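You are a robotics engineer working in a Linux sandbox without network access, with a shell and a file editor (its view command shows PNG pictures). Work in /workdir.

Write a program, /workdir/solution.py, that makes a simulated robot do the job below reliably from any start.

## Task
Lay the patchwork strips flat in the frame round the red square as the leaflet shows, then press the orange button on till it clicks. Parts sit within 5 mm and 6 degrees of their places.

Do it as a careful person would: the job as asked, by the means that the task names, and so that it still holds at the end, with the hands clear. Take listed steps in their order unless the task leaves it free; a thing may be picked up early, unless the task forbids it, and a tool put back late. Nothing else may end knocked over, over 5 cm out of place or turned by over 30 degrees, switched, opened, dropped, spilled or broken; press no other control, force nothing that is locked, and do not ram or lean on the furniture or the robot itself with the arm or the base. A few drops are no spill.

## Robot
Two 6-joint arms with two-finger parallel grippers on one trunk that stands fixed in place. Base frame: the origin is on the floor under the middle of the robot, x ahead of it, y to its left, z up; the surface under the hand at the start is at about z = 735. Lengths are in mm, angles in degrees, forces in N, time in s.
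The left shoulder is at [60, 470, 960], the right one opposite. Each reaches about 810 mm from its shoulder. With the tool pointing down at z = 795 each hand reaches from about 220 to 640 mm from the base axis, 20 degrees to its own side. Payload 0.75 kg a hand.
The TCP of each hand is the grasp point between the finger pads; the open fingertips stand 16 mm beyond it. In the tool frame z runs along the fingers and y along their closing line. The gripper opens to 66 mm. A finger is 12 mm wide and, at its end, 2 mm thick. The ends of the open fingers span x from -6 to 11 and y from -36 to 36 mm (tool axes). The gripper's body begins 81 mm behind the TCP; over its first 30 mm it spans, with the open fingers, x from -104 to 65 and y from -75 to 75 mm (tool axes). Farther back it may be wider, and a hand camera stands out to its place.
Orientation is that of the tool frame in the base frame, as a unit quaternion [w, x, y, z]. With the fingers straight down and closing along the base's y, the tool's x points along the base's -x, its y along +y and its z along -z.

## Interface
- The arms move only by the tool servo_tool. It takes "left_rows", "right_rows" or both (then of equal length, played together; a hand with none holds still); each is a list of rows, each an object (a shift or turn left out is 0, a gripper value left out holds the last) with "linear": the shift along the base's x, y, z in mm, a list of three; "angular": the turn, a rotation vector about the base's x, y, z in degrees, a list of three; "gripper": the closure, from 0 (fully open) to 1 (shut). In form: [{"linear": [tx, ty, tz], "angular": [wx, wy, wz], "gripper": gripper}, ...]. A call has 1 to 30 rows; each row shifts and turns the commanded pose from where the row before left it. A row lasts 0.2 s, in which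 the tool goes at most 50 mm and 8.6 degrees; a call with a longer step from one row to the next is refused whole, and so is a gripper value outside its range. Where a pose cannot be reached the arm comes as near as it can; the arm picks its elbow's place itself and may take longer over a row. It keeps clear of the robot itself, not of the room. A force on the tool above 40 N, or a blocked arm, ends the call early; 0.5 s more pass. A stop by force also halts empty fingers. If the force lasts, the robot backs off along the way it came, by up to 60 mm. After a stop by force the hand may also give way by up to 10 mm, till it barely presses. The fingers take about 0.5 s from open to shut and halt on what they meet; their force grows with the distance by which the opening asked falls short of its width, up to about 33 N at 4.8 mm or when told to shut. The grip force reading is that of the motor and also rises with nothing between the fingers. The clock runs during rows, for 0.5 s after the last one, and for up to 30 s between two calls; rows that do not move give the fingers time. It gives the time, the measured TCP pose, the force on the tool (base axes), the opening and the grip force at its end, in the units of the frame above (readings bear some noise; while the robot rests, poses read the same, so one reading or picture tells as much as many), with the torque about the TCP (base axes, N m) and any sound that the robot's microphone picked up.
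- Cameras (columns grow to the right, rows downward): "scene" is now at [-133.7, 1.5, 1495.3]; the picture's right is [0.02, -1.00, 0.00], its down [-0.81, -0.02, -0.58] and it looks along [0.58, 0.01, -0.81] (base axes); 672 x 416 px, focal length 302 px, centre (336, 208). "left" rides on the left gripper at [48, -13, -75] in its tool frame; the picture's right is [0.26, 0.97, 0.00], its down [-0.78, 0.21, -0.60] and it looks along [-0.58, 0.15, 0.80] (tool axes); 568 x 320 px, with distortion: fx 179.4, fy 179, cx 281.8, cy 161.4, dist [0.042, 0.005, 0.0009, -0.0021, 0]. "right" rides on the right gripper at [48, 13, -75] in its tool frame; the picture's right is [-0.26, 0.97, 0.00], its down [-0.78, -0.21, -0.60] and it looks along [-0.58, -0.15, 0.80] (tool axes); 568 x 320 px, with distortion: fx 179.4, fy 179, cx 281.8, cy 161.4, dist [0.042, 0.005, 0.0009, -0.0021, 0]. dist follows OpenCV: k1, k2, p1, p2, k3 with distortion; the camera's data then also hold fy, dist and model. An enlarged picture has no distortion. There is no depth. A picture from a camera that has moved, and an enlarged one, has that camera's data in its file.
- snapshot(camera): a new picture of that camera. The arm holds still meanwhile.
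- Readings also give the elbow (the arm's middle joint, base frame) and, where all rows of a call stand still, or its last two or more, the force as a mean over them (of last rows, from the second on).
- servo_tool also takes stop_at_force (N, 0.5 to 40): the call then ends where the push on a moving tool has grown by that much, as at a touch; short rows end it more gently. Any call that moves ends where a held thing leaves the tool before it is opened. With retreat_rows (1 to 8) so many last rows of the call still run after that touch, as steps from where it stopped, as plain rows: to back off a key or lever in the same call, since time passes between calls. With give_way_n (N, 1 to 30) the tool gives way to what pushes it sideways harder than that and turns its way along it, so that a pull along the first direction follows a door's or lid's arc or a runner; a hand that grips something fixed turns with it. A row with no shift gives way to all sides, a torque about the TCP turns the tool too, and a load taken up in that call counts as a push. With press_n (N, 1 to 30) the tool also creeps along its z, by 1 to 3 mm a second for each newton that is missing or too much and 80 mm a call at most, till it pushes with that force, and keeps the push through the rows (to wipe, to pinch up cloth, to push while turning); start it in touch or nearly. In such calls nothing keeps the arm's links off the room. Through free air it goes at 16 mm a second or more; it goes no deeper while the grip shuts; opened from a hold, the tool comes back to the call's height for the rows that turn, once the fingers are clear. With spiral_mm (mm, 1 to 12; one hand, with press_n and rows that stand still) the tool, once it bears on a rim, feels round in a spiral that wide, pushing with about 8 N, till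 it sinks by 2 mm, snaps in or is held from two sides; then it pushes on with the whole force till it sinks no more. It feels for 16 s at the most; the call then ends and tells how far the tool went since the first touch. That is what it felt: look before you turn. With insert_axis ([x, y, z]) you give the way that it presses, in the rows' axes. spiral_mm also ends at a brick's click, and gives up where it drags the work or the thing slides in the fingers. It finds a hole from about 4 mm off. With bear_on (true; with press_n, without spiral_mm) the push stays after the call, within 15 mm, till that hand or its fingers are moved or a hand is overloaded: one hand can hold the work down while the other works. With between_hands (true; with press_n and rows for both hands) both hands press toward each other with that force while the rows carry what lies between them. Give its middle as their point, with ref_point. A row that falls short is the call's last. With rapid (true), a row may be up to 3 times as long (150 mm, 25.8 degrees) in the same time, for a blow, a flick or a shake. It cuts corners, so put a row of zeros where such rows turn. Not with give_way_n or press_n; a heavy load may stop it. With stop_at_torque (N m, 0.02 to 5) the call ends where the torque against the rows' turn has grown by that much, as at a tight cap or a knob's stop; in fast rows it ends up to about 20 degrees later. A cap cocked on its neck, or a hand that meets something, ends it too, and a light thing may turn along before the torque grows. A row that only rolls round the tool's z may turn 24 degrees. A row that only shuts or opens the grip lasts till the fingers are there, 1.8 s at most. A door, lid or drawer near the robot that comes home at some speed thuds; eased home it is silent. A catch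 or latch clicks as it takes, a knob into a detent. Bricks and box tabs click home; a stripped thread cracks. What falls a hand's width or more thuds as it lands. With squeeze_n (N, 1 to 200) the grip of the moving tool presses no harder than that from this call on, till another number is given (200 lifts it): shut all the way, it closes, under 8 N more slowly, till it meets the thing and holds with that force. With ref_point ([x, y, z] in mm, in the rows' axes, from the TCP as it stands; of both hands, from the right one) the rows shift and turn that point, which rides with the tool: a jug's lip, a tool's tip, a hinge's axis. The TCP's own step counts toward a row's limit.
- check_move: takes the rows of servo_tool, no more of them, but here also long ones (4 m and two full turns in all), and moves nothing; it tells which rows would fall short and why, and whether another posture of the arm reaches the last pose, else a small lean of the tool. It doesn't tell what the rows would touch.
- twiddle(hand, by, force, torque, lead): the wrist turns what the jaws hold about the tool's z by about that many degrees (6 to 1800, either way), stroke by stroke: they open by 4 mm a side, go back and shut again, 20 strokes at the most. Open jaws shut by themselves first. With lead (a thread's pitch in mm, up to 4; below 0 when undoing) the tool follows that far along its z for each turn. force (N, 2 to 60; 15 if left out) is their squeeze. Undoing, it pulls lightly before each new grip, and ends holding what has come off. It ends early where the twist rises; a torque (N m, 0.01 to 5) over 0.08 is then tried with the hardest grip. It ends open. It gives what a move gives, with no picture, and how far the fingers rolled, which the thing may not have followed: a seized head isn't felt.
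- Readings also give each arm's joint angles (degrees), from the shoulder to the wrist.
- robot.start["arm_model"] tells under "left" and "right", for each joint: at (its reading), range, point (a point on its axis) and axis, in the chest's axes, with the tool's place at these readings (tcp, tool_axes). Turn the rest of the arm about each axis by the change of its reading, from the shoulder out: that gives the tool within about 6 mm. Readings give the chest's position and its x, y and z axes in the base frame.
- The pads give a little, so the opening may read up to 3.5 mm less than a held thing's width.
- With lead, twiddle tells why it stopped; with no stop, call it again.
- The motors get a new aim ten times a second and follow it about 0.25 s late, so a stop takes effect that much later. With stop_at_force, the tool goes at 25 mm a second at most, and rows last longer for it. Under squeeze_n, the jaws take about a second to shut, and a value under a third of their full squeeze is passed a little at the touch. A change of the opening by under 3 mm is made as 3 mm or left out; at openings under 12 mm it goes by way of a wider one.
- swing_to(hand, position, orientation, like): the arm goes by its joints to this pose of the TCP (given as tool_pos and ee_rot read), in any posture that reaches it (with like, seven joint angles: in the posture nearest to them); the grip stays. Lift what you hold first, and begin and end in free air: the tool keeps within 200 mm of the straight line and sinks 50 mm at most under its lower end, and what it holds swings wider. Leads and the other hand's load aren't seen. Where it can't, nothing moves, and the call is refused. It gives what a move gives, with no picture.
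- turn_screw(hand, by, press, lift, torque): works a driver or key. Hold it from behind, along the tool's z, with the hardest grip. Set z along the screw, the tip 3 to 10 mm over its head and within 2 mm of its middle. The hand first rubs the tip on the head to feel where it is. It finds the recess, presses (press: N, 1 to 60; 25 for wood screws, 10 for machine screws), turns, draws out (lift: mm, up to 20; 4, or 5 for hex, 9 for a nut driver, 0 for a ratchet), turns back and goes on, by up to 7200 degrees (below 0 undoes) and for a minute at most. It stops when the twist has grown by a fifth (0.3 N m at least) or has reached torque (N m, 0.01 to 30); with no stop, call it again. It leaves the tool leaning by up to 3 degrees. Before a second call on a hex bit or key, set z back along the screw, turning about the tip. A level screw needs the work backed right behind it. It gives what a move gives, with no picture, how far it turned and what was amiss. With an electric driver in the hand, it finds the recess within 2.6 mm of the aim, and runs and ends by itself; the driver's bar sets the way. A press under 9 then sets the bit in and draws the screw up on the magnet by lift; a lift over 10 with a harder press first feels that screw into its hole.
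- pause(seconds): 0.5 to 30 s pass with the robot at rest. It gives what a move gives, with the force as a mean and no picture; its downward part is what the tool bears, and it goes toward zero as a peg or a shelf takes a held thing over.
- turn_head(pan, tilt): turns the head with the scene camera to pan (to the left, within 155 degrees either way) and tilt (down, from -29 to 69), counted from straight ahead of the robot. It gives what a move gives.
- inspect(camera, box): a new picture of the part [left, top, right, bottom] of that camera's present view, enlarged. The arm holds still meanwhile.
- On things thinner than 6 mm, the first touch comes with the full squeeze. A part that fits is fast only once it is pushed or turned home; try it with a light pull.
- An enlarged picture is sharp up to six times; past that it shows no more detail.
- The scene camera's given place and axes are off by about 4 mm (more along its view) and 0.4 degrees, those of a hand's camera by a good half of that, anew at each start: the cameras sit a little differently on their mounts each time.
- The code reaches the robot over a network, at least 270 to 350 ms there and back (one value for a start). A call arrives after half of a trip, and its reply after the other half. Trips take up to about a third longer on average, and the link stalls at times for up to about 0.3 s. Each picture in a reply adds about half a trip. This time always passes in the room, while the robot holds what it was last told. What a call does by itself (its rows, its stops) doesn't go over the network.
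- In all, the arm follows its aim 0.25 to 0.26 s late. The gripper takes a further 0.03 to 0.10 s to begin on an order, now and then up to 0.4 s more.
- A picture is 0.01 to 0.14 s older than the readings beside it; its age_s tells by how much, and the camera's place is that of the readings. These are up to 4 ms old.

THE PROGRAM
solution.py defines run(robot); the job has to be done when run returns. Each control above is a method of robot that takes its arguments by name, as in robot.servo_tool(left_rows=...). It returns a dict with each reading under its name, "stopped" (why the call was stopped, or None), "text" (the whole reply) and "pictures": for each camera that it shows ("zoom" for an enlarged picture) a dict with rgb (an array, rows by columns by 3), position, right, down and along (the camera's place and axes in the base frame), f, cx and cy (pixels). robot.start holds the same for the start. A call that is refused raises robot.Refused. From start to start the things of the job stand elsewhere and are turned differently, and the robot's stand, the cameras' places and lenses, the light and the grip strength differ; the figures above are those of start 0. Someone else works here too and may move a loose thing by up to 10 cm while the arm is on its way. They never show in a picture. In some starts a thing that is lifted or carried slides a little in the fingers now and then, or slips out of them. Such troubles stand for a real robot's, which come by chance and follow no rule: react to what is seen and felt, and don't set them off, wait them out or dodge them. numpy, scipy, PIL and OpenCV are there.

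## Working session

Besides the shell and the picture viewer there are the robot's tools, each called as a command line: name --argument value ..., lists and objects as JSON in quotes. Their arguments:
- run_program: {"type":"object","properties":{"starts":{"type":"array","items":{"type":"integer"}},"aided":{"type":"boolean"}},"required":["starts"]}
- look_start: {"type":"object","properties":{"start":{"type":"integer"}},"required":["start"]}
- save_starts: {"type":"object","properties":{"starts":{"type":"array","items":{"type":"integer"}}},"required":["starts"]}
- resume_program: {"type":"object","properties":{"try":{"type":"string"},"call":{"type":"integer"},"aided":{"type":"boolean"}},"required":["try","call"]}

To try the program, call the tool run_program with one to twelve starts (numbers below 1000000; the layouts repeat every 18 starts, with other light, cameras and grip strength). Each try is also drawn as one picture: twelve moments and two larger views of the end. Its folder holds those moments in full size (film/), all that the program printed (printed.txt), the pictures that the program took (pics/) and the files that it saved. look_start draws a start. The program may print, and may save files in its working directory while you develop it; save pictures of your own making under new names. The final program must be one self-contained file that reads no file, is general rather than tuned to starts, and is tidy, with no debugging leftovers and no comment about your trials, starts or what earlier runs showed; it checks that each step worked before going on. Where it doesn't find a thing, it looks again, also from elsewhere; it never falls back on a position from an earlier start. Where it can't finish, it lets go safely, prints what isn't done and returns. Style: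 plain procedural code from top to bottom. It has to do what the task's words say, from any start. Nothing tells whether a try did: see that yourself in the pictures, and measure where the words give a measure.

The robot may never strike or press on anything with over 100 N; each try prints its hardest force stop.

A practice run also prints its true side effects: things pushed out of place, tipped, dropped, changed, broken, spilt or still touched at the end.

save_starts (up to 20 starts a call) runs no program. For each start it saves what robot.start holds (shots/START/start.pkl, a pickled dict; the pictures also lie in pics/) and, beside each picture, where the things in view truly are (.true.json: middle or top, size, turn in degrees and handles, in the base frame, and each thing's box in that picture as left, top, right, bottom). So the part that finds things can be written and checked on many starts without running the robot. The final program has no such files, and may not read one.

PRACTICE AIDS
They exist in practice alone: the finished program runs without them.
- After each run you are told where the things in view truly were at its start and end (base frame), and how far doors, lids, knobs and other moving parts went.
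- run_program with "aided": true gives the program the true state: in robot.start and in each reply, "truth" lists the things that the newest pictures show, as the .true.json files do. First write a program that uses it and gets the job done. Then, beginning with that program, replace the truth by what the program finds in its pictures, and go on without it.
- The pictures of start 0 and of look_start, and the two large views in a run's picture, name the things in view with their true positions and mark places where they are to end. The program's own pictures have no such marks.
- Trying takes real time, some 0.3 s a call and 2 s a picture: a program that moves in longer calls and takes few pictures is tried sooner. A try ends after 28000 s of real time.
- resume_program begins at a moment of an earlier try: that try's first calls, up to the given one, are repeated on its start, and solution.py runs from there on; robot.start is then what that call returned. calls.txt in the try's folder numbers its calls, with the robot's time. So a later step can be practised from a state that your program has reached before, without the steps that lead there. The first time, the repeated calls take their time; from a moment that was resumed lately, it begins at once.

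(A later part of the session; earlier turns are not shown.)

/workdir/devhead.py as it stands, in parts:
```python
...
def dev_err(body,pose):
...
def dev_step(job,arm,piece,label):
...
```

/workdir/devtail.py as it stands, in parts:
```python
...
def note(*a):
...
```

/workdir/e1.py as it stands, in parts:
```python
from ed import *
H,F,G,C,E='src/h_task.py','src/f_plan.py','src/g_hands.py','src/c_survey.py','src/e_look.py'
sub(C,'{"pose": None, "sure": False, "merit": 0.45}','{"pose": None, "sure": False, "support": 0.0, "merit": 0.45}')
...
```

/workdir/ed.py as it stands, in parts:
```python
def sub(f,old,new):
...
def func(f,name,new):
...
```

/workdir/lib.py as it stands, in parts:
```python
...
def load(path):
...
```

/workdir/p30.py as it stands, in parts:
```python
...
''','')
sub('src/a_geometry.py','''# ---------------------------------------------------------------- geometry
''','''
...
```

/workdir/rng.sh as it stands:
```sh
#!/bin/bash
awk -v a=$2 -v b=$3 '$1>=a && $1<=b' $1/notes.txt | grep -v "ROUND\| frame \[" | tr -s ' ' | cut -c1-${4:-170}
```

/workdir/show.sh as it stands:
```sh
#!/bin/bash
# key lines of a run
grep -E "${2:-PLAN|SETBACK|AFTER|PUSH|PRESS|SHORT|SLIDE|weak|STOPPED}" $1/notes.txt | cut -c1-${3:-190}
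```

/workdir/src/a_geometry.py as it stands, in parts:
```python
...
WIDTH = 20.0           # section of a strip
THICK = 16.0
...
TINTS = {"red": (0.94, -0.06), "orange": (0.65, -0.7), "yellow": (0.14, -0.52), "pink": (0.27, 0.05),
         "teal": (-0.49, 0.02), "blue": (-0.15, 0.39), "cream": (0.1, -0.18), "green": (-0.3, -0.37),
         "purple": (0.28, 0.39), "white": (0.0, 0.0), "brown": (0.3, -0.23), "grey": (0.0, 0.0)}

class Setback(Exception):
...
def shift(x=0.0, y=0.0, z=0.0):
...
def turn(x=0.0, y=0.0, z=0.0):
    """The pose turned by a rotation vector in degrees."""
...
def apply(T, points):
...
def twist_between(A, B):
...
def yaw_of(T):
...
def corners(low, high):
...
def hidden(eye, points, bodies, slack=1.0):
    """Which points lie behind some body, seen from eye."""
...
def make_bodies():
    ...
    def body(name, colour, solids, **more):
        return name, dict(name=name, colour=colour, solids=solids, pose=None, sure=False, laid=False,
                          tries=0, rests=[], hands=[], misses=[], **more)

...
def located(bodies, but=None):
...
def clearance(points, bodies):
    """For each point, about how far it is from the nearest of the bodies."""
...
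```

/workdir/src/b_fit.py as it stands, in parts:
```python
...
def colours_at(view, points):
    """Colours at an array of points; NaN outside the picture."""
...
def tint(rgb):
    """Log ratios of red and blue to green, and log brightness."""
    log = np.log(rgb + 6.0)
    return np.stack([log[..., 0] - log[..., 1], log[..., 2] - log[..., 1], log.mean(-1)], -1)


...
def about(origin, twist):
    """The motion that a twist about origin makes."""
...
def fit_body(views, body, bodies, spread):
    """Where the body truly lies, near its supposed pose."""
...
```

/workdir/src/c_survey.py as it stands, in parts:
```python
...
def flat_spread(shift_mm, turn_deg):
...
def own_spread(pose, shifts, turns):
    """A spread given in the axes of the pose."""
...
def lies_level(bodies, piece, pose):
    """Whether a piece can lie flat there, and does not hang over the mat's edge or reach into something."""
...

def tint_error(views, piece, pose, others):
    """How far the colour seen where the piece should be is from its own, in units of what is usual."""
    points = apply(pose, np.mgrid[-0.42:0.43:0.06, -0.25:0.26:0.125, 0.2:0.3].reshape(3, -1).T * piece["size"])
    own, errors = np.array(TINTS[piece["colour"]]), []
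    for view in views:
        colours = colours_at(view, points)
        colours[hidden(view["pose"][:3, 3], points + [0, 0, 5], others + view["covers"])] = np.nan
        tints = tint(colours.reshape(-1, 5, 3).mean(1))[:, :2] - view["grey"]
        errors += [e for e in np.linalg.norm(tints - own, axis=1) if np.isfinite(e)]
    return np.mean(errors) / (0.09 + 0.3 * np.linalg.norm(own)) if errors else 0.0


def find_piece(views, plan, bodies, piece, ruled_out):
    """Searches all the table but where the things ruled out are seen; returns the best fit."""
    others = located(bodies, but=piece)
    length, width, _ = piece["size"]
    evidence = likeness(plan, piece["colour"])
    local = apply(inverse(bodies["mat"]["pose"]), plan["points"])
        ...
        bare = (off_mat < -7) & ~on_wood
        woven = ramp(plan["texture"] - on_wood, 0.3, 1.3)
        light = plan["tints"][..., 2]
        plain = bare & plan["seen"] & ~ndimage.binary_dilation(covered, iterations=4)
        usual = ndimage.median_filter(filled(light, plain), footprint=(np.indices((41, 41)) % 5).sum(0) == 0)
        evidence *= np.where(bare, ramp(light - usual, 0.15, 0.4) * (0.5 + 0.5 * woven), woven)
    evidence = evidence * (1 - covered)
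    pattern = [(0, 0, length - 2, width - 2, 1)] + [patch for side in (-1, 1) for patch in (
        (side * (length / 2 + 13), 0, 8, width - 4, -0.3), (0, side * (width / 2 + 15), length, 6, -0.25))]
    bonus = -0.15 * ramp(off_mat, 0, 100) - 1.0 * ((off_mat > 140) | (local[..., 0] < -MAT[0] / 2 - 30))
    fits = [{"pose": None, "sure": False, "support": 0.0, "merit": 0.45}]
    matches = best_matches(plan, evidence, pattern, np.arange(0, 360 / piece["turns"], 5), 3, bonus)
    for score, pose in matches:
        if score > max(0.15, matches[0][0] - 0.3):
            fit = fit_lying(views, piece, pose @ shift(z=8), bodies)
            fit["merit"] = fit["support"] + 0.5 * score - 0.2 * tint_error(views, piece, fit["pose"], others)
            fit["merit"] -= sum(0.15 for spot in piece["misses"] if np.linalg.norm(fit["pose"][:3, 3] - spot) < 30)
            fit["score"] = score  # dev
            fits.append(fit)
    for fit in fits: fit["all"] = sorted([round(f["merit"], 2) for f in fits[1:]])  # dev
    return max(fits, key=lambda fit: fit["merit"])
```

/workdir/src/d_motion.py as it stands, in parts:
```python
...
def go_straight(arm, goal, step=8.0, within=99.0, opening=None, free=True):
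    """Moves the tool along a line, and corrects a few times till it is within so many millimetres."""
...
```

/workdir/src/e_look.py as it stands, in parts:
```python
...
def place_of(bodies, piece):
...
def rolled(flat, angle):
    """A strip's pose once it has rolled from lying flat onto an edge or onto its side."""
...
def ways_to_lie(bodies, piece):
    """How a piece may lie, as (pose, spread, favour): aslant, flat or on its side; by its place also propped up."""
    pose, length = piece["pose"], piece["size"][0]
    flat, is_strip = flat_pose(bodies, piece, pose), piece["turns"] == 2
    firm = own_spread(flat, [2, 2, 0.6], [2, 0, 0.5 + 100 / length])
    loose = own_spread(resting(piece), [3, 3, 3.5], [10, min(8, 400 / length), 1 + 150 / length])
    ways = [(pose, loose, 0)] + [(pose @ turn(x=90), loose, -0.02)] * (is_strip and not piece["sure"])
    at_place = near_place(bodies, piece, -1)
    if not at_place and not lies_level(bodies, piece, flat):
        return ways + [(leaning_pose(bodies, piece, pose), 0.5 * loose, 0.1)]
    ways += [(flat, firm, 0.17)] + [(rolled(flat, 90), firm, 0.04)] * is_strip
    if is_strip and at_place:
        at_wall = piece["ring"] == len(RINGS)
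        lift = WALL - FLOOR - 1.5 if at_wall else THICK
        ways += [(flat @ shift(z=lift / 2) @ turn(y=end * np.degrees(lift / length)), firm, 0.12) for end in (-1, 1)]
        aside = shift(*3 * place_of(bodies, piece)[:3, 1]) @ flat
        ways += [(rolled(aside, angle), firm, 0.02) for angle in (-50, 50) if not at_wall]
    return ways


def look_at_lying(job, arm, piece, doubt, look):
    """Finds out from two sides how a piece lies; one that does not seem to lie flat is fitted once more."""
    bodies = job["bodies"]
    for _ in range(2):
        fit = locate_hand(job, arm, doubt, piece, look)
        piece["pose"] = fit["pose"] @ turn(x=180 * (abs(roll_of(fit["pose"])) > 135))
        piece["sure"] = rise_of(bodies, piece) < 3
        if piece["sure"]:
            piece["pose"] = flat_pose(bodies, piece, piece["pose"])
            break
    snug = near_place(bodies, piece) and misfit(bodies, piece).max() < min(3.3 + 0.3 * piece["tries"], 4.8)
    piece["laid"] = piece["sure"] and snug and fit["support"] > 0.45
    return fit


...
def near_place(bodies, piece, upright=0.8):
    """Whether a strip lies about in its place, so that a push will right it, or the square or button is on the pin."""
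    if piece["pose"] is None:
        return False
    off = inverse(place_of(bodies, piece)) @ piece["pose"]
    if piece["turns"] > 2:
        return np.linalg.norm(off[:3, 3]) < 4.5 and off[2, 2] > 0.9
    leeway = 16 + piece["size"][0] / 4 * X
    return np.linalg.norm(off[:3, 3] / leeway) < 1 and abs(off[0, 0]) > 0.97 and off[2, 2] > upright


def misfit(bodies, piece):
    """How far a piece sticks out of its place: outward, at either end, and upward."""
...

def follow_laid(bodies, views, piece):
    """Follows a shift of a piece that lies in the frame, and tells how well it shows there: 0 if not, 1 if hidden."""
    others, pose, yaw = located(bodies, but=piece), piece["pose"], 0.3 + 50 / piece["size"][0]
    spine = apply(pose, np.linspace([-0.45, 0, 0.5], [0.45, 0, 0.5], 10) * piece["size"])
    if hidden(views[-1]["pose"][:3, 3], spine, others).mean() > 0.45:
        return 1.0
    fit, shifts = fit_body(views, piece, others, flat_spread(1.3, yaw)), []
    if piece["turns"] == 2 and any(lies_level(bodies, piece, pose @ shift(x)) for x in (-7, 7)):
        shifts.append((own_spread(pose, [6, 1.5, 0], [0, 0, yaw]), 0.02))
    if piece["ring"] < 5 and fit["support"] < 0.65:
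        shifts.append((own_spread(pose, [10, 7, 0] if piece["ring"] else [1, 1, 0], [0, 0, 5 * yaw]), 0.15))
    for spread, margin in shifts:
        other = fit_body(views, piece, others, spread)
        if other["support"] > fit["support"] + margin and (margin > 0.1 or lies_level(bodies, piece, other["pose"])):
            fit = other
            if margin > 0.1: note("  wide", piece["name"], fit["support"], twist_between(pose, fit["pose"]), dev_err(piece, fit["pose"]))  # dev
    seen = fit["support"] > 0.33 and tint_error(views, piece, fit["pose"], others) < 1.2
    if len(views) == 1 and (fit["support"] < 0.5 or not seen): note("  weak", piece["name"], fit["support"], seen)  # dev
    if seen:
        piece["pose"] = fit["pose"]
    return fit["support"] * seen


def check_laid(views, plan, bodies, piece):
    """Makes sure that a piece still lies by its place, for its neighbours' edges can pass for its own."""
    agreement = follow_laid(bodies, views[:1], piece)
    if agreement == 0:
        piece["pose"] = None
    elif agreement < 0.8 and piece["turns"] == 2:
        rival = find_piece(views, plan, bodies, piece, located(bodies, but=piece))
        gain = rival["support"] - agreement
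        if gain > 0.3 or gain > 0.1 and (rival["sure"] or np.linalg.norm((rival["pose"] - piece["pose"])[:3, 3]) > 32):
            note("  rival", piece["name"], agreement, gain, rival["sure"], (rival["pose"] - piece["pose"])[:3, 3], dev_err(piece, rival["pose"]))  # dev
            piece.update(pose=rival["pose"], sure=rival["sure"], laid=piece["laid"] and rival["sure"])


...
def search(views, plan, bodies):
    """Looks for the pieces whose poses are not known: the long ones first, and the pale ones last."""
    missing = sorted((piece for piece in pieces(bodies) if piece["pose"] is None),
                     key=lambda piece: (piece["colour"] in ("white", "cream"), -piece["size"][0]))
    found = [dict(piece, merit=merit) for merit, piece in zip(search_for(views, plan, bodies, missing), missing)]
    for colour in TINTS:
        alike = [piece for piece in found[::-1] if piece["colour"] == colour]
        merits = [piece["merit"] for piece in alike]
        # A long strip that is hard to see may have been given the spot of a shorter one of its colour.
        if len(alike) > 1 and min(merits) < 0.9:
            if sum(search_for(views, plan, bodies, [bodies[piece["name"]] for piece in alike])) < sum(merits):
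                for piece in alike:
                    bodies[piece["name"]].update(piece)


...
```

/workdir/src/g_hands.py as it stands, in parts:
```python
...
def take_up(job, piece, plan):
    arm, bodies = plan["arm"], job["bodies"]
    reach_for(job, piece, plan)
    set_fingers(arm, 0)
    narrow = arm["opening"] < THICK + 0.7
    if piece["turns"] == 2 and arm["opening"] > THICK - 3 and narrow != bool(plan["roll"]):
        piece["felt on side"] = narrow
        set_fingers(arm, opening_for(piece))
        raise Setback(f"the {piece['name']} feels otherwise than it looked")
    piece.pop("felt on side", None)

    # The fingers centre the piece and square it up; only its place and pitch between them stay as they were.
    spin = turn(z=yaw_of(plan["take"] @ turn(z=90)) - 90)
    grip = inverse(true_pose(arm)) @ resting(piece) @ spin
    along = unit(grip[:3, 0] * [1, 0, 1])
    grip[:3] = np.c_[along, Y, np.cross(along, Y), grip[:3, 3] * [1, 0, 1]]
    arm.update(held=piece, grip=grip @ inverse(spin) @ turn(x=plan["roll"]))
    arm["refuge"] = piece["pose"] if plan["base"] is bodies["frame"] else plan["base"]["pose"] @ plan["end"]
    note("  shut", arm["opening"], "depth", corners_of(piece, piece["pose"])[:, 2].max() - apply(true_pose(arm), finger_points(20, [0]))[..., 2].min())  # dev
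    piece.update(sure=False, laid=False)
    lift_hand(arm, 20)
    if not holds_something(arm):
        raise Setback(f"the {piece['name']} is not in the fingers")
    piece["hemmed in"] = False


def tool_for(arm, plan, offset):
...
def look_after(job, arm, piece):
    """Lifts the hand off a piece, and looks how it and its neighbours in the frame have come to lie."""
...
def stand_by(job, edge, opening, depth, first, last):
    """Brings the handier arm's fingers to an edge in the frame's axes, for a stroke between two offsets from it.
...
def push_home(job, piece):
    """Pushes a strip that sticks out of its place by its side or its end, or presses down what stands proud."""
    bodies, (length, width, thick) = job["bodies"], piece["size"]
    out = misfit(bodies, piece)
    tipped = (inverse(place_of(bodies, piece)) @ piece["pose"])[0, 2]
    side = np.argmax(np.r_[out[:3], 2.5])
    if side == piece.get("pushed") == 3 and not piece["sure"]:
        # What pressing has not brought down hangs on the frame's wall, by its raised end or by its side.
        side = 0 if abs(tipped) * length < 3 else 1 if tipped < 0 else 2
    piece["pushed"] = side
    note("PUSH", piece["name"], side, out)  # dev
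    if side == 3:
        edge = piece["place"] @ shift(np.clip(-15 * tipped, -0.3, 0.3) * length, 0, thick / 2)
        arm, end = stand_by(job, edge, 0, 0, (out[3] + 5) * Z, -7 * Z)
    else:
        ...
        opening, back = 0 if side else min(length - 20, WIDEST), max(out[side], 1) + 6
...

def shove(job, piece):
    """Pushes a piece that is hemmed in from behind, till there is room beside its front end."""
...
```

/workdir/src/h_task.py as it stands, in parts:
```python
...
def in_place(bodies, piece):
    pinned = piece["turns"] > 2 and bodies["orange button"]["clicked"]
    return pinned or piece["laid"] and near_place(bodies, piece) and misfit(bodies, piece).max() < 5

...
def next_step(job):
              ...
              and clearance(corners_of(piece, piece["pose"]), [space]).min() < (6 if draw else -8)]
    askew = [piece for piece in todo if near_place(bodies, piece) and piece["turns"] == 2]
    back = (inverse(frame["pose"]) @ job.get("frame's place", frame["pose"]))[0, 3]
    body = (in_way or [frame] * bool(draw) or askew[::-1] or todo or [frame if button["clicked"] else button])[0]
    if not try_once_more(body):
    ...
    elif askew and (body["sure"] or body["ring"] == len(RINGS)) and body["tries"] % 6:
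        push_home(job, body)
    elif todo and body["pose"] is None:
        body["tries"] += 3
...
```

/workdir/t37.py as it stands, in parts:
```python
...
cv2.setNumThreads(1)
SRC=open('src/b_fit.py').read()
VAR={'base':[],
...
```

```bash
cd /workdir && for r in 030_start43 027_start223 026_start7; do echo $r; awk '/PLAN blue 140/{p=1} /PLAN teal 160/{if(p)exit} p' runs/$r/notes.txt | grep -v "miss\|travel\|ROUND\|frame \[\| > " | sed -E 's/look \[[^]]*\] marks \S+ fing \S+//' | tr -s ' ' | cut -c1-150 | head -18; done
```

```text
030_start43
530 PLAN blue 140 mm strip left mat cost 7.24 direct inf grip [4.6 0. 7. ] slant -16 roll 0 [588. 355.3]
533 piece 0.73/32 0.81/44 g 2 [0.66, 0.59, 0.78] [-2. -0.3 2. 8.1 87.7 -0.1] ERR [0. 0.1 0. ] yaw -0.3 tilt 88/90
533 piece 0.85/32 0.89/44 g 0 [0.87, 0.64, 0.59, 0.78] [ 0.4 0.2 -0.4 -0. -2.9 0.3] ERR [ 0.4 0.3 -0.4] yaw -0.0 tilt 85/90
533 SETBACK the blue 140 mm strip lies otherwise than it seemed
538 PLAN blue 140 mm strip left mat cost 13.48 direct inf grip [ 33. 180. 0.] slant -16 roll 90 [606.6 347.6]
541 piece 0.68/36 0.86/56 g 0 [0.79, 0.64, 0.7, 0.71] [ 0.2 -0. -0.3 -0.1 -1.1 0.1] ERR [ 0.7 0.3 -0.7] yaw 0.1 tilt 84/90
541 piece 0.69/36 0.86/56 g 0 [0.79, 0.63, 0.7, 0.71] [ 0. 0. 0. -0. 0. -0.] ERR [ 0.7 0.3 -0.7] yaw 0.1 tilt 84/90
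545 piece 0.83/42 0.72/47 g 3 [0.78, 0.79, 0.62, 0.77] [-0.7 -0.3 0.6 0.3 5.7 0.1] ERR [-0. -0. -0.] yaw 0.2 tilt 90/90
545 piece 0.82/42 0.73/47 g 3 [0.77, 0.79, 0.61, 0.77] [-0.1 0. 0.1 0. 0. -0. ] ERR [-0.1 -0. 0. ] yaw 0.1 tilt 90/90
548 SETBACK the blue 140 mm strip feels otherwise than it looked
553 found blue 140 mm strip [682.6 354.9 743. ] True 0.63 [1.1] ERR [ 2.7 1.4 -2. ] yaw -0.2 tilt 0/90
553 PLAN blue 140 mm strip left mat cost 7.55 direct inf grip [ 6.1 0. 14. ] slant -16 roll 0 [511.9 404.5]
556 piece 0.78/33 0.78/44 g 2 [0.6, 0.6, 0.78] [-2. -0.4 2. 8.2 88.3 -0.2] ERR [ 0.7 0.9 -0. ] yaw -0.4 tilt 89/90
556 piece 0.82/33 0.88/43 g 0 [0.85, 0.65, 0.61, 0.77] [ 0.6 0.3 -0.6 -0.4 -4.4 0.2] ERR [ 1.3 1.2 -0.7] yaw -0.3 tilt 84/90
559 piece 0.83/32 0.80/42 g 3 [0.86, 0.6, 0.51, 0.81] [-0.5 -0.4 0.5 0.5 5.5 0. ] ERR [ 0.8 0.8 -0.2] yaw -0.2 tilt 90/90
559 piece 0.85/32 0.86/42 g 0 [0.86, 0.65, 0.51, 0.81] [ 0.7 0.4 -0.9 -0.2 -4.7 0.2] ERR [ 1.5 1.3 -1.1] yaw -0.0 tilt 85/90
561 shut 17.6 depth 14.89
565 piece 0.17/17 0.35/42 g 0 [0.3, 0.3] [-0. -1. -0.6 0.1 0.1 -0.6] ERR [-2.3 -1.8 -0.2] yaw 0.6 tilt 3/98
027_start223
541 PLAN blue 140 mm strip left mat cost 5.95 direct inf grip [15. 0. 0.] slant -16 roll 0 [569.6 387.8]
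544 piece 0.93/28 0.88/47 g 1 [0.67, 0.9, 0.61, 0.9] [ 0.7 0.2 -0.5 8.1 79.3 0.2] ERR [ 4. -3.5 1.9] yaw -0.7 tilt 89/90
544 piece 0.93/28 0.88/47 g 0 [0.9, 0.66, 0.62, 0.89] [ 0.3 0.1 -0.4 -0. -0.5 -0. ] ERR [ 4.3 -3.4 1.5] yaw -0.7 tilt 89/90
544 SETBACK the blue 140 mm strip lies otherwise than it seemed
549 PLAN blue 140 mm strip left mat cost 13.51 direct inf grip [3. 0. 0.] slant -16 roll 90 [596.4 357.5]
552 piece 0.92/30 0.89/44 g 0 [0.9, 0.69, 0.61, 0.87] [ 0.4 0.2 -0.4 -0.3 -2.1 -0.1] ERR [ 4.7 -3.1 1.2] yaw -0.8 tilt 86/90
552 piece 0.93/30 0.89/44 g 0 [0.9, 0.7, 0.61, 0.88] [ 0.1 0. -0.1 -0. -0.2 0. ] ERR [ 4.8 -3.1 1.1] yaw -0.8 tilt 86/90
555 piece 0.89/30 0.80/39 g 3 [0.85, 0.66, 0.59, 0.84] [ 0.5 0.2 -0.6 0.2 2.8 -0. ] ERR [ 5.3 -2.9 0.4] yaw -0.8 tilt 89/90
555 piece 0.88/30 0.81/39 g 3 [0.84, 0.62, 0.59, 0.84] [ 0. 0. -0. -0. -0. -0.] ERR [ 5.3 -2.8 0.4] yaw -0.8 tilt 89/90
560 SETBACK the blue 140 mm strip feels otherwise than it looked
566 found blue 140 mm strip [707.7 342.7 743. ] True 0.66 [1.1] ERR [ 8.1 -1.7 -2. ] yaw -0.2 tilt 0/90
566 PLAN blue 140 mm strip left mat cost 8.43 direct inf grip [16.6 0. 7. ] slant -16 roll 0 [563.7 356.5]
569 piece 0.90/28 0.90/46 g 2 [0.64, 0.62, 0.9] [-2. -0.5 1.8 9.8 89.2 -0. ] ERR [ 6.1 -2.1 -0.2] yaw -0.3 tilt 90/90
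569 piece 0.90/28 0.89/46 g 3 [0.89, 0.66, 0.63, 0.89] [-0.4 -0.2 0.3 -0. -0.1 0. ] ERR [ 5.6 -2.3 0.2] yaw -0.2 tilt 90/90
572 piece 0.89/28 0.83/43 g 3 [0.87, 0.66, 0.61, 0.86] [ 0.1 -0.1 -0.1 -0. -0.1 -0.1] ERR [ 5.7 -2.4 0.1] yaw -0.3 tilt 89/90
572 piece 0.91/28 0.84/43 g 3 [0.87, 0.66, 0.61, 0.86] [ 0. -0. 0. 0. 0.1 -0. ] ERR [ 5.7 -2.4 0.1] yaw -0.3 tilt 90/90
575 shut 17.7 depth 15.53
579 piece 0.08/14 0.63/46 g 0 [0.5, 0.51] [ 0. 0.3 -0.2 -0.3 0.2 -0.4] ERR [ 4.9 -0.4 -0.1] yaw -0.3 tilt 4/96
026_start7
537 PLAN blue 140 mm strip left mat cost 5.77 direct inf grip [15. 0. 0.] slant -16 roll 0 [571.5 366.9]
540 piece 0.78/26 0.84/46 g 3 [0.67, 0.79, 0.55, 0.82] [ 2.6 1.3 -2.2 7.1 79.4 -0.2] ERR [-5.1 2.3 0.2] yaw 0.2 tilt 91/90
540 piece 0.79/26 0.84/46 g 3 [0.82, 0.64, 0.56, 0.82] [ 0.3 0.2 -0.2 -0. -0.2 0.1] ERR [-4.8 2.5 -0. ] yaw 0.3 tilt 90/90
540 SETBACK the blue 140 mm strip lies otherwise than it seemed
545 PLAN blue 140 mm strip left mat cost 13.07 direct inf grip [27. 0. 0.] slant -16 roll 90 [494.3 393.2]
548 piece 0.84/24 0.85/50 g 3 [0.85, 0.7, 0.56, 0.84] [-0.1 -0. -0. 0. 0. -0. ] ERR [-5. 2.5 -0. ] yaw 0.3 tilt 90/90
548 piece 0.84/24 0.84/50 g 3 [0.85, 0.7, 0.56, 0.84] [-0. -0. 0. -0. -0. 0.] ERR [-5. 2.5 -0. ] yaw 0.3 tilt 90/90
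552 piece 0.93/24 0.84/47 g 3 [0.88, 0.71, 0.57, 0.87] [ 0.3 0.1 -0.2 0. 0.1 -0.1] ERR [-4.7 2.6 -0.2] yaw 0.2 tilt 91/90
552 piece 0.92/24 0.85/47 g 3 [0.88, 0.7, 0.57, 0.87] [ 0. 0. -0. 0. 0. 0.] ERR [-4.7 2.6 -0.3] yaw 0.2 tilt 91/90
555 shut 14.8 depth 15.28
559 piece 0.92/13 0.87/37 g 0 [0.88, 0.89] [-1.3 0.8 0.2 0.1 0. -0.5] ERR [-4.6 1.9 -0.6] yaw 0.2 tilt 38/39
562 piece 0.89/13 0.86/38 g 0 [0.87, 0.86] [-0.1 0.5 0.2 0.2 -0.1 -0.2] ERR [-4.5 1.2 -1.3] yaw 0.8 tilt 40/40
569 piece 0.90/33 0.90/60 g 2 [0.94, 0.56, 0.9, 0.43] [ 0.1 3.2 -0.6 -0.6 0. 1.7] ERR [-5.2 1.6 -0.6] yaw 0.8 tilt 1/0
569 AFTER blue 140 mm strip False True 0.9
574 PLAN blue 140 mm strip left frame cost 0.25 direct 0.25 grip [ 7.5 0. 21. ] slant 0 roll 0 [350.9 -24.8]
577 piece 0.92/36 0.87/47 g 1 [0.89, 0.89, 0.51] [-0.5 -0.3 -0.2 -0.6 0. -0.1] ERR [-5.8 1.2 -0.2] yaw 0.7 tilt 1/0
580 piece 0.84/33 0.87/45 g 1 [0.86, 0.86, 0.53] [-0.2 -0.1 -0.1 -0.4 0. -0. ] ERR [-5.9 1.1 -0.1] yaw 0.7 tilt 0/0
582 shut 18.4 depth 7.42
```

```bash
cd /workdir && python3 - <<'E'
import pickle,glob,re,numpy as np
for r,a,b in(('030_start43',546,549),('030_start43',560,566),('027_start223',558,561),('027_start223',574,580)):
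    print(r,[(e['n'],e['out']['left_opening']) for e in pickle.load(open(f'runs/{r}/log.pkl','rb')) if a<=e['n']<=b and 'left_opening' in e['out']])
O=[]
for r in glob.glob('runs/02[67]_*')+glob.glob('runs/030_*'):
    L={e['n']:e for e in pickle.load(open(r+'/log.pkl','rb'))}
    for l in open(r+'/notes.txt'):
        if ' PLAN ' in l: plan=l
        m=re.match(r'(\d+) +shut (\S+)',l)
        if m and 'strip' in plan:
            h='left' if ' left ' in plan else 'right'; n=int(m[1]); O.append((float(m[2]),L[n+1]['out'][h+'_opening'],'roll 0' not in plan,r[5:],n))
A=np.array([o[:2] for o in O if not o[2]]); print(len(A),np.percentile(A,[1,5,50,95,99],axis=0).T)
print([o for o in O if o[2] or not 18<=o[0]<=19.5])
E
```

```text
030_start43 [(546, 38.2), (547, 17.3), (548, 38.2), (549, 38.2)]
030_start43 [(560, 38.2), (561, 17.6), (562, 16.6), (563, 16.6), (566, 16.6)]
027_start223 [(558, 38.4), (559, 16.7), (560, 37.7), (561, 37.7)]
027_start223 [(574, 37.7), (575, 17.7), (576, 16.3), (577, 16.3), (580, 16.3)]
746 [[18.2   18.3   18.5   18.8   20.455]
 [18.2   18.3   18.5   18.8   20.455]]
[(20.4, 20.4, False, '027_start20', 392), (20.2, 20.2, False, '026_start9', 271), (20.2, 20.2, False, '026_start9', 433), (20.1, 20.1, False, '026_start19', 577), (20.3, 20.3, False, '026_start21', 264), (15.0, 15.0, True, '026_start28', 506), (14.8, 14.8, True, '026_start28', 535), (14.8, 14.8, True, '026_start28', 573), (22.3, 22.3, False, '026_start18', 270), (19.6, 19.5, False, '026_start29', 524), (14.8, 14.8, True, '026_start7', 555), (15.0, 15.0, True, '027_start35', 162), (20.1, 20.1, False, '027_start35', 261), (17.7, 16.3, False, '027_start223', 575), (15.0, 15.0, True, '027_start223', 601), (22.0, 22.0, False, '027_start41', 375), (15.0, 15.0, True, '027_start460', 400), (15.0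, 15.0, True, '027_start460', 429), (20.5, 20.5, False, '027_start333', 282), (20.2, 20.2, False, '027_start333', 448), (14.8, 14.8, True, '030_start64', 394), (19.6, 19.6, False, '030_start50', 470), (21.0, 21.0, False, '030_start48', 238), (8.1, 0.0, False, '030_start48', 657), (19.9, 19.9, False, '030_start45', 274), (0.0, 0.0, True, '030_start45', 793), (22.6, 22.6, False, '030_start36', 276), (20.5, 20.5, False, '030_start53', 469), (19.6, 19.6, False, '030_start53', 983), (17.6, 16.6, False, '030_start43', 561), (15.1, 15.1, True, '030_start43', 590), (20.9, 20.5, False, '030_start39', 290), (16.0, 16.0, True, '030_start39', 893), (21.1, 21.1, False, '030_start37', 570)]
```

```bash
cd /workdir && ./rng.sh runs/030_start47 240 258 200 | grep -v "miss\|travel"; echo; for r in 030_start39 030_start37; do ./show.sh runs/$r "SETBACK|PUSH|SHOVE|rival|weak|AFTER.*False \[" 120 | head -24; echo; done
```

```text
240 shut 18.4 depth 6.55
244 look [ 0.1 0.8 -2.5 0.2 1.6 -0.1] marks 0.68/116 fing 0.67/24 piece 0.74/13 0.78/20 g 0 [0.77, 0.85] [-0.2 -0.2 0.6 0.6 0.2 -0.5] ERR [-0.4 -0.5 -0.6] yaw 0.3 tilt 3/4
247 look [-0.5 0.4 0.3 -0.1 -0.1 0.1] marks 0.68/111 fing 0.54/24 piece 0.86/13 0.93/21 g 0 [0.9, 0.93] [ 0. 0.2 0.2 0.4 0.1 -0.3] ERR [ 0.4 -0.3 -0.7] yaw 0.7 tilt 0/1
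248 > low 9.7 think [ 1.2 13.3 9.2] true [ 0.8 14.2 10. ] yaw -0.0 tilt 1 F [ 4.4 -5.3 -1.2]
249 > snug think [ 0.1 -0.3 8.9] true [-0.4 1.2 10. ] yaw -0.0 tilt 1 F [-2.1 2.2 -1.5]
250 > easy think [0.3 0.5 7.5] true [-0.4 2.2 8. ] yaw -0.0 tilt 1 F [ 7.9 -8. -2.7]
251 > free true [1.6 6.2 0. ] yaw -7.0 tilt 0 F [ 2. -1.5 -1.8]
258 look [ 0.5 -0.1 -0.2 -0.1 0.1 0.2] marks 0.53/149 fing 0.85/30 piece 0.75/24 0.90/29 g 2 [0.9, 0.63, 0.83, 0.46, 0.25, 0.25, 0.28, 0.38] [-5.8 1.5 -0.7 0. -1.2 -6.7] ERR [ 0.2 -0.2 -0.7] yaw 0.3 t
258 wide pink 60 mm strip 0.8 [-2.6 -8.1 0. 0. 0. -1.9] ERR [-1. -0.4 0. ] yaw 0.7 tilt 0/0
258 wide yellow 40 mm strip 0.79 [ 6.9 -2.9 0. 0. 0. -13.4] ERR [-0.5 -0.2 0. ] yaw 0.4 tilt 0/0
258 wide red square 0.71 [ 0.5 0.1 0. 0. 0. -24.3] ERR [-0.5 0.3 0. ] yaw 1.6 tilt 0/0
258 AFTER teal 60 mm strip False [ 9. 2.4 -0.8 0. ] 0.83

227 AFTER pink 60 mm strip False [ 4.   0.6 -0.6 -0. ] 0.93
230 PUSH pink 60 mm strip 0 [ 4.1  0.6 -0.6 -0. ]
341   weak red square 0.48 True
367   weak red square 0.49 True
451 SETBACK the yellow 100 mm strip has come down on something
689   rival yellow 100 mm strip 0.65 0.13 True [ 0.5 -0.   0. ] ERR [-1.2 -1.4  0. ] yaw -0.1 tilt 0/0
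745   rival yellow 100 mm strip 0.62 0.1 True [-0.7  0.1  0. ] ERR [-1.3 -1.4  0. ] yaw -0.7 tilt 0/0
834 AFTER green 200 mm strip False [ 0.2  2.4 -2.   7.8] 0.82
837 PUSH green 200 mm strip 3 [ 0.3  2.4 -2.   7.8]
854 AFTER green 200 mm strip False [-0.2  2.9 -2.5  7.9] 0.81
857 PUSH green 200 mm strip 1 [-0.2  2.9 -2.4  7.9]
869 SETBACK the hand has come down on something
874   weak green 200 mm strip 0.49 False
878 SETBACK the green 200 mm strip lies otherwise than it seemed
941 AFTER green 200 mm strip False [ 0.3  2.7 -2.3  7.7] 0.84
944 PUSH green 200 mm strip 1 [ 0.3  2.7 -2.2  7.7]

36 SETBACK the red square lies otherwise than it seemed
662 SETBACK the frame is not where it was
707 AFTER yellow 160 mm strip False [ 0.3  2.2 -2.1  6.2] 0.76
713 SETBACK the yellow 160 mm strip lies otherwise than it seemed
718 PUSH yellow 160 mm strip 3 [ 1.3  2.2 -2.1  8.2]
737 AFTER yellow 160 mm strip False [-1.   5.3 -5.3  0. ] 0.82
749 SETBACK the hand has come down on something
754 PUSH yellow 160 mm strip 1 [-0.2  4.8 -4.8  0. ]
837 SETBACK the purple 180 mm strip lies otherwise than it seemed
905 AFTER green 200 mm strip False [ 0.6  0.8 -0.3  7.2] 0.82
908 PUSH green 200 mm strip 3 [ 0.4  0.7 -0.2  7.2]
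927 AFTER green 200 mm strip False [-0.3  1.2 -0.8  7.5] 0.8
930 PUSH green 200 mm strip 1 [-0.3  1.1 -0.7  7.5]
```

```bash
cd /workdir && python3 - <<'E'
from ed import *
sub('src/b_fit.py','''    """Log ratios of red and blue to green, and log brightness."""
    log = np.log(rgb + 6.0)
    return np.stack([log[..., 0] - log[..., 1], log[..., 2] - log[..., 1], log.mean(-1)], -1)
''','''    """Log ratios of red and blue to green, and log brightness; deep yellows all count alike."""
    log = np.log(rgb + 6.0)
    return np.stack([log[..., 0] - log[..., 1], np.maximum(log[..., 2] - log[..., 1], -0.72), log.mean(-1)], -1)
''')
sub('src/a_geometry.py','''"brown": (0.3, -0.23), "grey": (0.0, 0.0)}''','''"brown": (0.3, -0.23), "wood": (0.15, -0.24),
         "grey": (0.0, 0.0)}''')
sub('src/a_geometry.py','tries=0, rests','tries=0, pushes=[], rests')
f='src/c_survey.py'
func(f,'tint_error','''
def tint_error(views, piece, pose, others):
    """How far the colour seen where the piece should be is from its own, in units of what is usual."""
    points = apply(pose, np.mgrid[-0.42:0.42:100j, -0.25:0.25:5j, 0.3:1].reshape(3, -1).T * piece["size"])
    own, errors = np.array(TINTS[piece["colour"]]), []
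    for view in views:
        colours = colours_at(view, points)
        colours[hidden(view["pose"][:3, 3], points + 4 * Z, others + view["covers"])] = np.nan
        patches = colours.reshape(10, 10, 5, 3)
        tints = tint(patches.mean((1, 2)))[:, :2] - view["grey"]
        error = np.linalg.norm(tints - own, axis=1) / (0.09 + 0.3 * np.linalg.norm(own))
        # The frame's floor is nearly the colour of the cream and yellow cloth, but it is smooth.
        smooth = np.log(patches[..., 2] + 6).std(1).mean(1) < 0.055
        error[smooth & (np.linalg.norm(tints - TINTS["wood"], axis=1) < 0.05)] += 2
        errors += list(error[np.isfinite(error)])
    return np.mean(errors) if errors else 0.0
''')
sub(f,'''            fit["score"] = score  # dev
''','''            spine = apply(fit["pose"], np.linspace(-0.45, 0.45, 10)[:, None] * length * X)
            fit["merit"] -= np.mean(clearance(spine, [b for b in ruled_out if b["colour"] == piece["colour"]]) < 0)
            fit["score"] = score  # dev
''')
sub(f,'8, width - 4, -0.3)','8, width - 4, -0.45)')
f='src/e_look.py'
sub(f,'if len(alike) > 1 and min(merits) < 0.9:','if len(alike) > 1 and min(merits) < 0.9 and min(merits[1:]) < 1.1:')
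sub(f,'''    leeway = 16 + piece["size"][0] / 4 * X
    return np.linalg.norm(off[:3, 3] / leeway) < 1 and abs(off[0, 0]) > 0.97 and off[2, 2] > upright
''','''    length = piece["size"][0]
    near = np.linalg.norm(off[:3, 3] / (16 + length / 4 * X)) < 1
    return near and abs(off[0, 0]) > 0.985 - 3 / length and off[2, 2] > upright


def skew_of(bodies, piece):
    """By how many degrees a piece is turned from the way it is to lie."""
    period = 360 / piece["turns"]
    return (yaw_of(piece["pose"]) - yaw_of(place_of(bodies, piece)) + period / 2) % period - period / 2
''')
func(f,'follow_laid','''
def fault_of(bodies, piece):
    """How badly a piece that is near its place lies there, in millimetres or their worth in degrees."""
    return max(*misfit(bodies, piece), 0.9 * abs(skew_of(bodies, piece)) * piece.get("cloth", False))


def follow_laid(bodies, views, piece):
    """Follows a shift of a piece that lies in the frame, and tells how well it shows there: 0 if not, 1 if hidden."""
    others, pose, yaw = located(bodies, but=piece), piece["pose"], 0.3 + 50 / piece["size"][0]
    spine = apply(pose, np.linspace([-0.45, 0, 0.5], [0.45, 0, 0.5], 10) * piece["size"])
    if hidden(views[-1]["pose"][:3, 3], spine, others).mean() > 0.45:
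        return 1.0
    shifts, agreement = [(flat_spread(1.3, yaw), 0)], 0
    if piece["turns"] == 2 and any(lies_level(bodies, piece, pose @ shift(x)) for x in (-7, 7)):
        shifts.append((own_spread(pose, [6, 1.5, 0], [0, 0, yaw]), 0.02))
    if piece["ring"] < 5:
        shifts.append((own_spread(pose, [10, 7, 0] if piece["ring"] else [1, 1, 0], [0, 0, 5 * yaw]), 0.15))
    for spread, margin in shifts:
        if margin < 0.1 or agreement < 0.65:
            fit = fit_body(views, piece, others, spread)
            fits_in = margin == 0 or lies_level(bodies, piece, fit["pose"]) or margin > 0.1
            better = fit["support"] > max(agreement + margin, 0.33)
            if better and fits_in and tint_error(views, piece, fit["pose"], others) < 1.2:
                piece["pose"], agreement = fit["pose"], fit["support"]
                if margin > 0.1: note("  wide", piece["name"], fit["support"], twist_between(pose, fit["pose"]), dev_err(piece, fit["pose"]))  # dev
    if len(views) == 1 and agreement < 0.5: note("  weak", piece["name"], agreement)  # dev
    return agreement
''')
sub(f,'snug = near_place(bodies, piece) and misfit(bodies, piece).max() <','snug = near_place(bodies, piece) and fault_of(bodies, piece) <')
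sub(f,'''    elif agreement < 0.8 and piece["turns"] == 2:
''','''    elif agreement < piece.get("doubted at", 0.88) - 0.08 and piece["turns"] == 2:
        piece["doubted at"] = agreement
''')
sub(f,'''        aside = shift(*3 * place_of(bodies, piece)[:3, 1]) @ flat
        ways += [(rolled(aside, angle), firm, 0.02) for angle in (-50, 50) if not at_wall]
''','''        aside, angle = (2 * Z, 30) if at_wall else (3 * place_of(bodies, piece)[:3, 1], 50)
        ways += [(rolled(shift(*aside) @ flat, way * angle), 0.6 * loose, 0.04) for way in (-1, 1)]
''')
f='src/g_hands.py'
sub(f,'narrow = arm["opening"] < THICK + 0.7','narrow = arm["opening"] < WIDTH - 2.1')
sub(f,'''    piece["hemmed in"] = False
''','''    piece["hemmed in"] = False
    piece.pop("doubted at", None)
''')
sub(f,'''if side == piece.get("pushed") == 3 and not piece["sure"]:''','''if [side] == piece["pushes"][-1:] == [3] and not piece["sure"]:''')
sub(f,'''    piece["pushed"] = side
''','''    piece["pushes"].append(side)
''')
sub(f,'''def shove(job, piece):''','''def square_up(job, square):
    """Turns the red square straight on its pin, with the fingers' ends pressed on two of its corners."""
    bodies = job["bodies"]
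    skew = skew_of(bodies, square)
    note("SQUARE", skew)  # dev
    diagonal = square["place"] @ turn(z=skew + 45 - 90 * (square["tries"] % 2)) @ shift(3, 0, THICK / 2)
    arm, end = stand_by(job, diagonal, 38, 0, 5 * Z, -7 * Z)
    back = about(bodies["frame"]["pose"][:3, 3], np.r_[0 * Z, -skew * Z])
    for pose in (end, back @ end):
        go_straight(arm, pose, step=2, free=False)
        dev_step(job, arm, square, "turned")  # dev
    square["pose"] = about(square["pose"][:3, 3], np.r_[0 * Z, -0.7 * skew * Z]) @ square["pose"]
    look_after(job, arm, square)


def shove(job, piece):''')
f='src/h_task.py'
sub(f,'misfit(bodies, piece).max() < 5','fault_of(bodies, piece) < 5')
sub(f,'''    askew = [piece for piece in todo if near_place(bodies, piece) and piece["turns"] == 2]
''','''    # A turned square comes first; of the strips the outermost, for it pushes the others along.
    askew = sorted((piece for piece in todo[::-1] if piece is not button and near_place(bodies, piece)),
                   key=lambda piece: (piece["ring"] > 0, len(piece["pushes"])))
''')
sub(f,'askew[::-1] or todo','askew or todo')
sub(f,'''        push_home(job, body)
''','''        (push_home if body["ring"] else square_up)(job, body)
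''')
E
python3 build.py; sed -n 255,263p runs/030_start47/calls.txt | cut -c1-100; head -5 runs/029_start30/notes.txt | cut -c1-150
```

```text
2099 lines
255 480.2 s inspect
256 482.4 s servo_tool
257 488.5 s servo_tool
258 488.8 s inspect
259 490.5 s inspect
260 491.0 s inspect
261 493.0 s inspect
262 498.6 s servo_tool
263 498.9 s snapshot
8 mats [(0.23, 0.87), (0.19, 0.37), (0.19, 0.39), (0.18, 0.62)]
8 mat [  1.2   0.4 -14.6  -0.1   0.3   0. ] 0.87
11     frame [0.2 0.3 0.2] 0.78
11   found purple 180 mm strip [ 659.  -320.1  747.6] False 0.81 [0.7 0.9 1.2] 
11 ROUND frame [414.6 -63.3] 3.27 re40(-0.6 0.1 -0.8d) ye40(-0.3 0.3 -1.3d) pi60(0.2 0.1 0.0d) te60(-0.3 1.2 -0.2d) bl80(1.0 0.9 -0.8d) cr80(0.2 0.7 -
```

```bash
cd /workdir && ls && wc src/* && cat build.py && cat rounds.py && cat dev.py
```

```text
H.pkl
S.pkl
W.pkl
WW.pkl
bak024
bak025
bak026
bak030
build.py
cases.py
dev.py
devhead.py
devtail.py
e1.py
ed.py
ends.py
exp
ident.py
kin.py
lays.py
lib.py
m.jpg
m.png
m2.png
mont.py
o1.txt
o2.txt
p30.py
pics
replay.py
rng.sh
rounds.py
runs
shots
show.sh
solution.py
src
start0
t1.py
t10.py
t11.py
t12.py
t13.py
t14.py
t15.py
t16.py
t17.py
t18.py
t19.py
t2.py
t20.py
t21.py
t22.py
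t23.py
t24.py
t24b.py
t25.py
t26.py
t27.py
t28.py
t29.py
t3.py
t30.py
t31.py
t32.py
t33.py
t34.py
t34b.py
t35.py
t36.py
t37.py
t38.py
t39.py
t4.py
t40.py
t41.py
t42.py
t43.py
t44.py
t45.py
t46.py
t47.py
t48.py
t49.py
t5.py
t50.py
t51.py
t52.py
t53.py
t54.py
t55.py
t56.py
t6.py
t7.py
t8.py
t9.py
tab.py
   231   1235   9375 src/a_geometry.py
   202   1376  10603 src/b_fit.py
   259   1861  14453 src/c_survey.py
   258   1704  12916 src/d_motion.py
   406   2631  21073 src/e_look.py
   169   1399  10286 src/f_plan.py
   385   2437  19487 src/g_hands.py
    97    476   4161 src/h_task.py
  2007  13119 102354 total
import sys,glob,re
files=sorted(glob.glob('src/[a-z]_*.py'))
s='\n'.join(open(f).read() for f in files)
if 'final' in sys.argv: s=''.join(l for l in s.splitlines(True) if not l.rstrip().endswith('# dev'))
else:
    for a in sys.argv[1:]: s+='\n'+open(a).read()
    s+=open('devhead.py').read()+open('devtail.py').read()
open('solution.py','w').write(s); compile(s,'solution.py','exec'); print(len(s.splitlines()),'lines')
from cases import *
def rounds(run):
    """recorded look_rounds: views, close view, bodies (frame as noted, laid pieces at their places), truth offsets"""
    c=next(cases(run)); P={e['n']:(e,p) for e,p in run_pics(run)}
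    for l in open(run+'/notes.txt'):
        m=re.match(r'(\d+) ROUND frame \[(.*?)\] (\S+)(.*)',l)
        if not m: continue
        n=int(m[1]); B=make_bodies()
        for k in('mat','leaflet'): B[k].update(pose=c['poses'][k][0],sure=k=='mat')
        B['frame'].update(pose=shift(*map(float,m[2].split()),MAT_Z)@turn(z=float(m[3])),sure=True)
        view=lambda k:dict(as_view(load(P[k][1])),pose=c['far']['pose'],grey=c['far']['grey'])
        k=n-1
        while P[k][0]['kw']['box'][2]-P[k][0]['kw']['box'][0]<200: k-=1
        T=P[n][0]['out'].get('truth') or []; fr=[t for t in T if t['name'].startswith('patchwork')]; true={}
        for p in pieces(B):
            if ' %s%d('%(p['colour'][:2],p['size'][0]) in m[4]:
                p.update(pose=place_of(B,p),sure=True,laid=True)
                for t in T:
                    if fr and t['name'].split()[0]==p['colour'] and abs(max(t['size'])-p['size'][0])<3:
                        F=shift(*fr[0]['centre'][:2],MAT_Z)@turn(z=float(m[3])); true[p['name']]=(apply(inverse(F@p['place']),t['centre']),t['tilt'])
        yield dict(n=n,B=B,views=lambda k=k:[view(k-1),view(k)],close=lambda n=n:view(n),true=true,frame=fr[0] if fr else None)
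import glob,pickle,re,json,time,sys
import lib
from lib import load,save
from mont import mont
for _f in sorted(glob.glob('/workdir/src/[a-y]_*.py')): exec(compile(open(_f).read(),_f,'exec'))
np.set_printoptions(precision=2,suppress=True,linewidth=200)
def truth_bodies(things):
    B=[]
    for t in things:
        c=t['name'].split()[0]; s=t['size']
        if c=='patchwork': B.append(dict(name='frame',colour='brown',solids=frame_solids(),pose=shift(*t['centre'][:2],MAT_Z)@turn(z=t['yaw']+90),tilt=0))
        elif c=='orange': pass
        else: B.append(dict(name=f'{c} {int(s[0])}',colour=c,size=np.array(s),cloth=True,solids=[block(s,1.5)],pose=shift(*t['centre'])@turn(z=t['yaw']),tilt=t['tilt']))
    return B
def shot_truth(s):
    T={}
    for c in ['scene','left','right']:
        for t in json.load(open(f'/workdir/shots/{s%18}/pics/000_{c}.true.json'))['things']: T[(t['name'],tuple(t['size']))]=t
    return list(T.values())
def draw(view,bodies,k=2,occl=True,gamma=.7):
    im=cv2.resize((255*(view['rgb']/255)**gamma).astype(np.uint8),None,fx=k,fy=k,interpolation=cv2.INTER_CUBIC)
    eye=view['pose'][:3,3]
    for b in bodies:
        m,h,n,cr=outline(eye,b); rim=~cr
        ok=~hidden(eye,m,[o for o in bodies if o is not b]+(view['covers'] if not any(b is c for c in view['covers']) else []),2.5) if occl else np.ones(len(m),bool)
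        A=(project(view,m-h*.6)+.5)*k-.5; B=(project(view,m+h*.6)+.5)*k-.5
        for a,c,r in zip(A[ok],B[ok],rim[ok]):
            if abs(a).max()<4000 and abs(c).max()<4000: cv2.line(im,tuple((a*16).astype(int)),tuple((c*16).astype(int)),(0,255,255) if r else (255,0,255),1,cv2.LINE_AA,4)
    return im[:,:,::-1]
import kin
def tool_T(r,h):
    p,R=kin.pose(r,h); T=shift(*p); T[:3,:3]=R; return T
def run_pics(run):
    L=[e for e in pickle.load(open(f'{run}/log.pkl','rb')) if e['name'] in('snapshot','inspect')]
    fs=sorted(glob.glob(f'{run}/pics/*.png'),key=lambda f:int(f.split('/')[-1].split('_')[0]))[-len(L):]
    return list(zip(L,fs))
```

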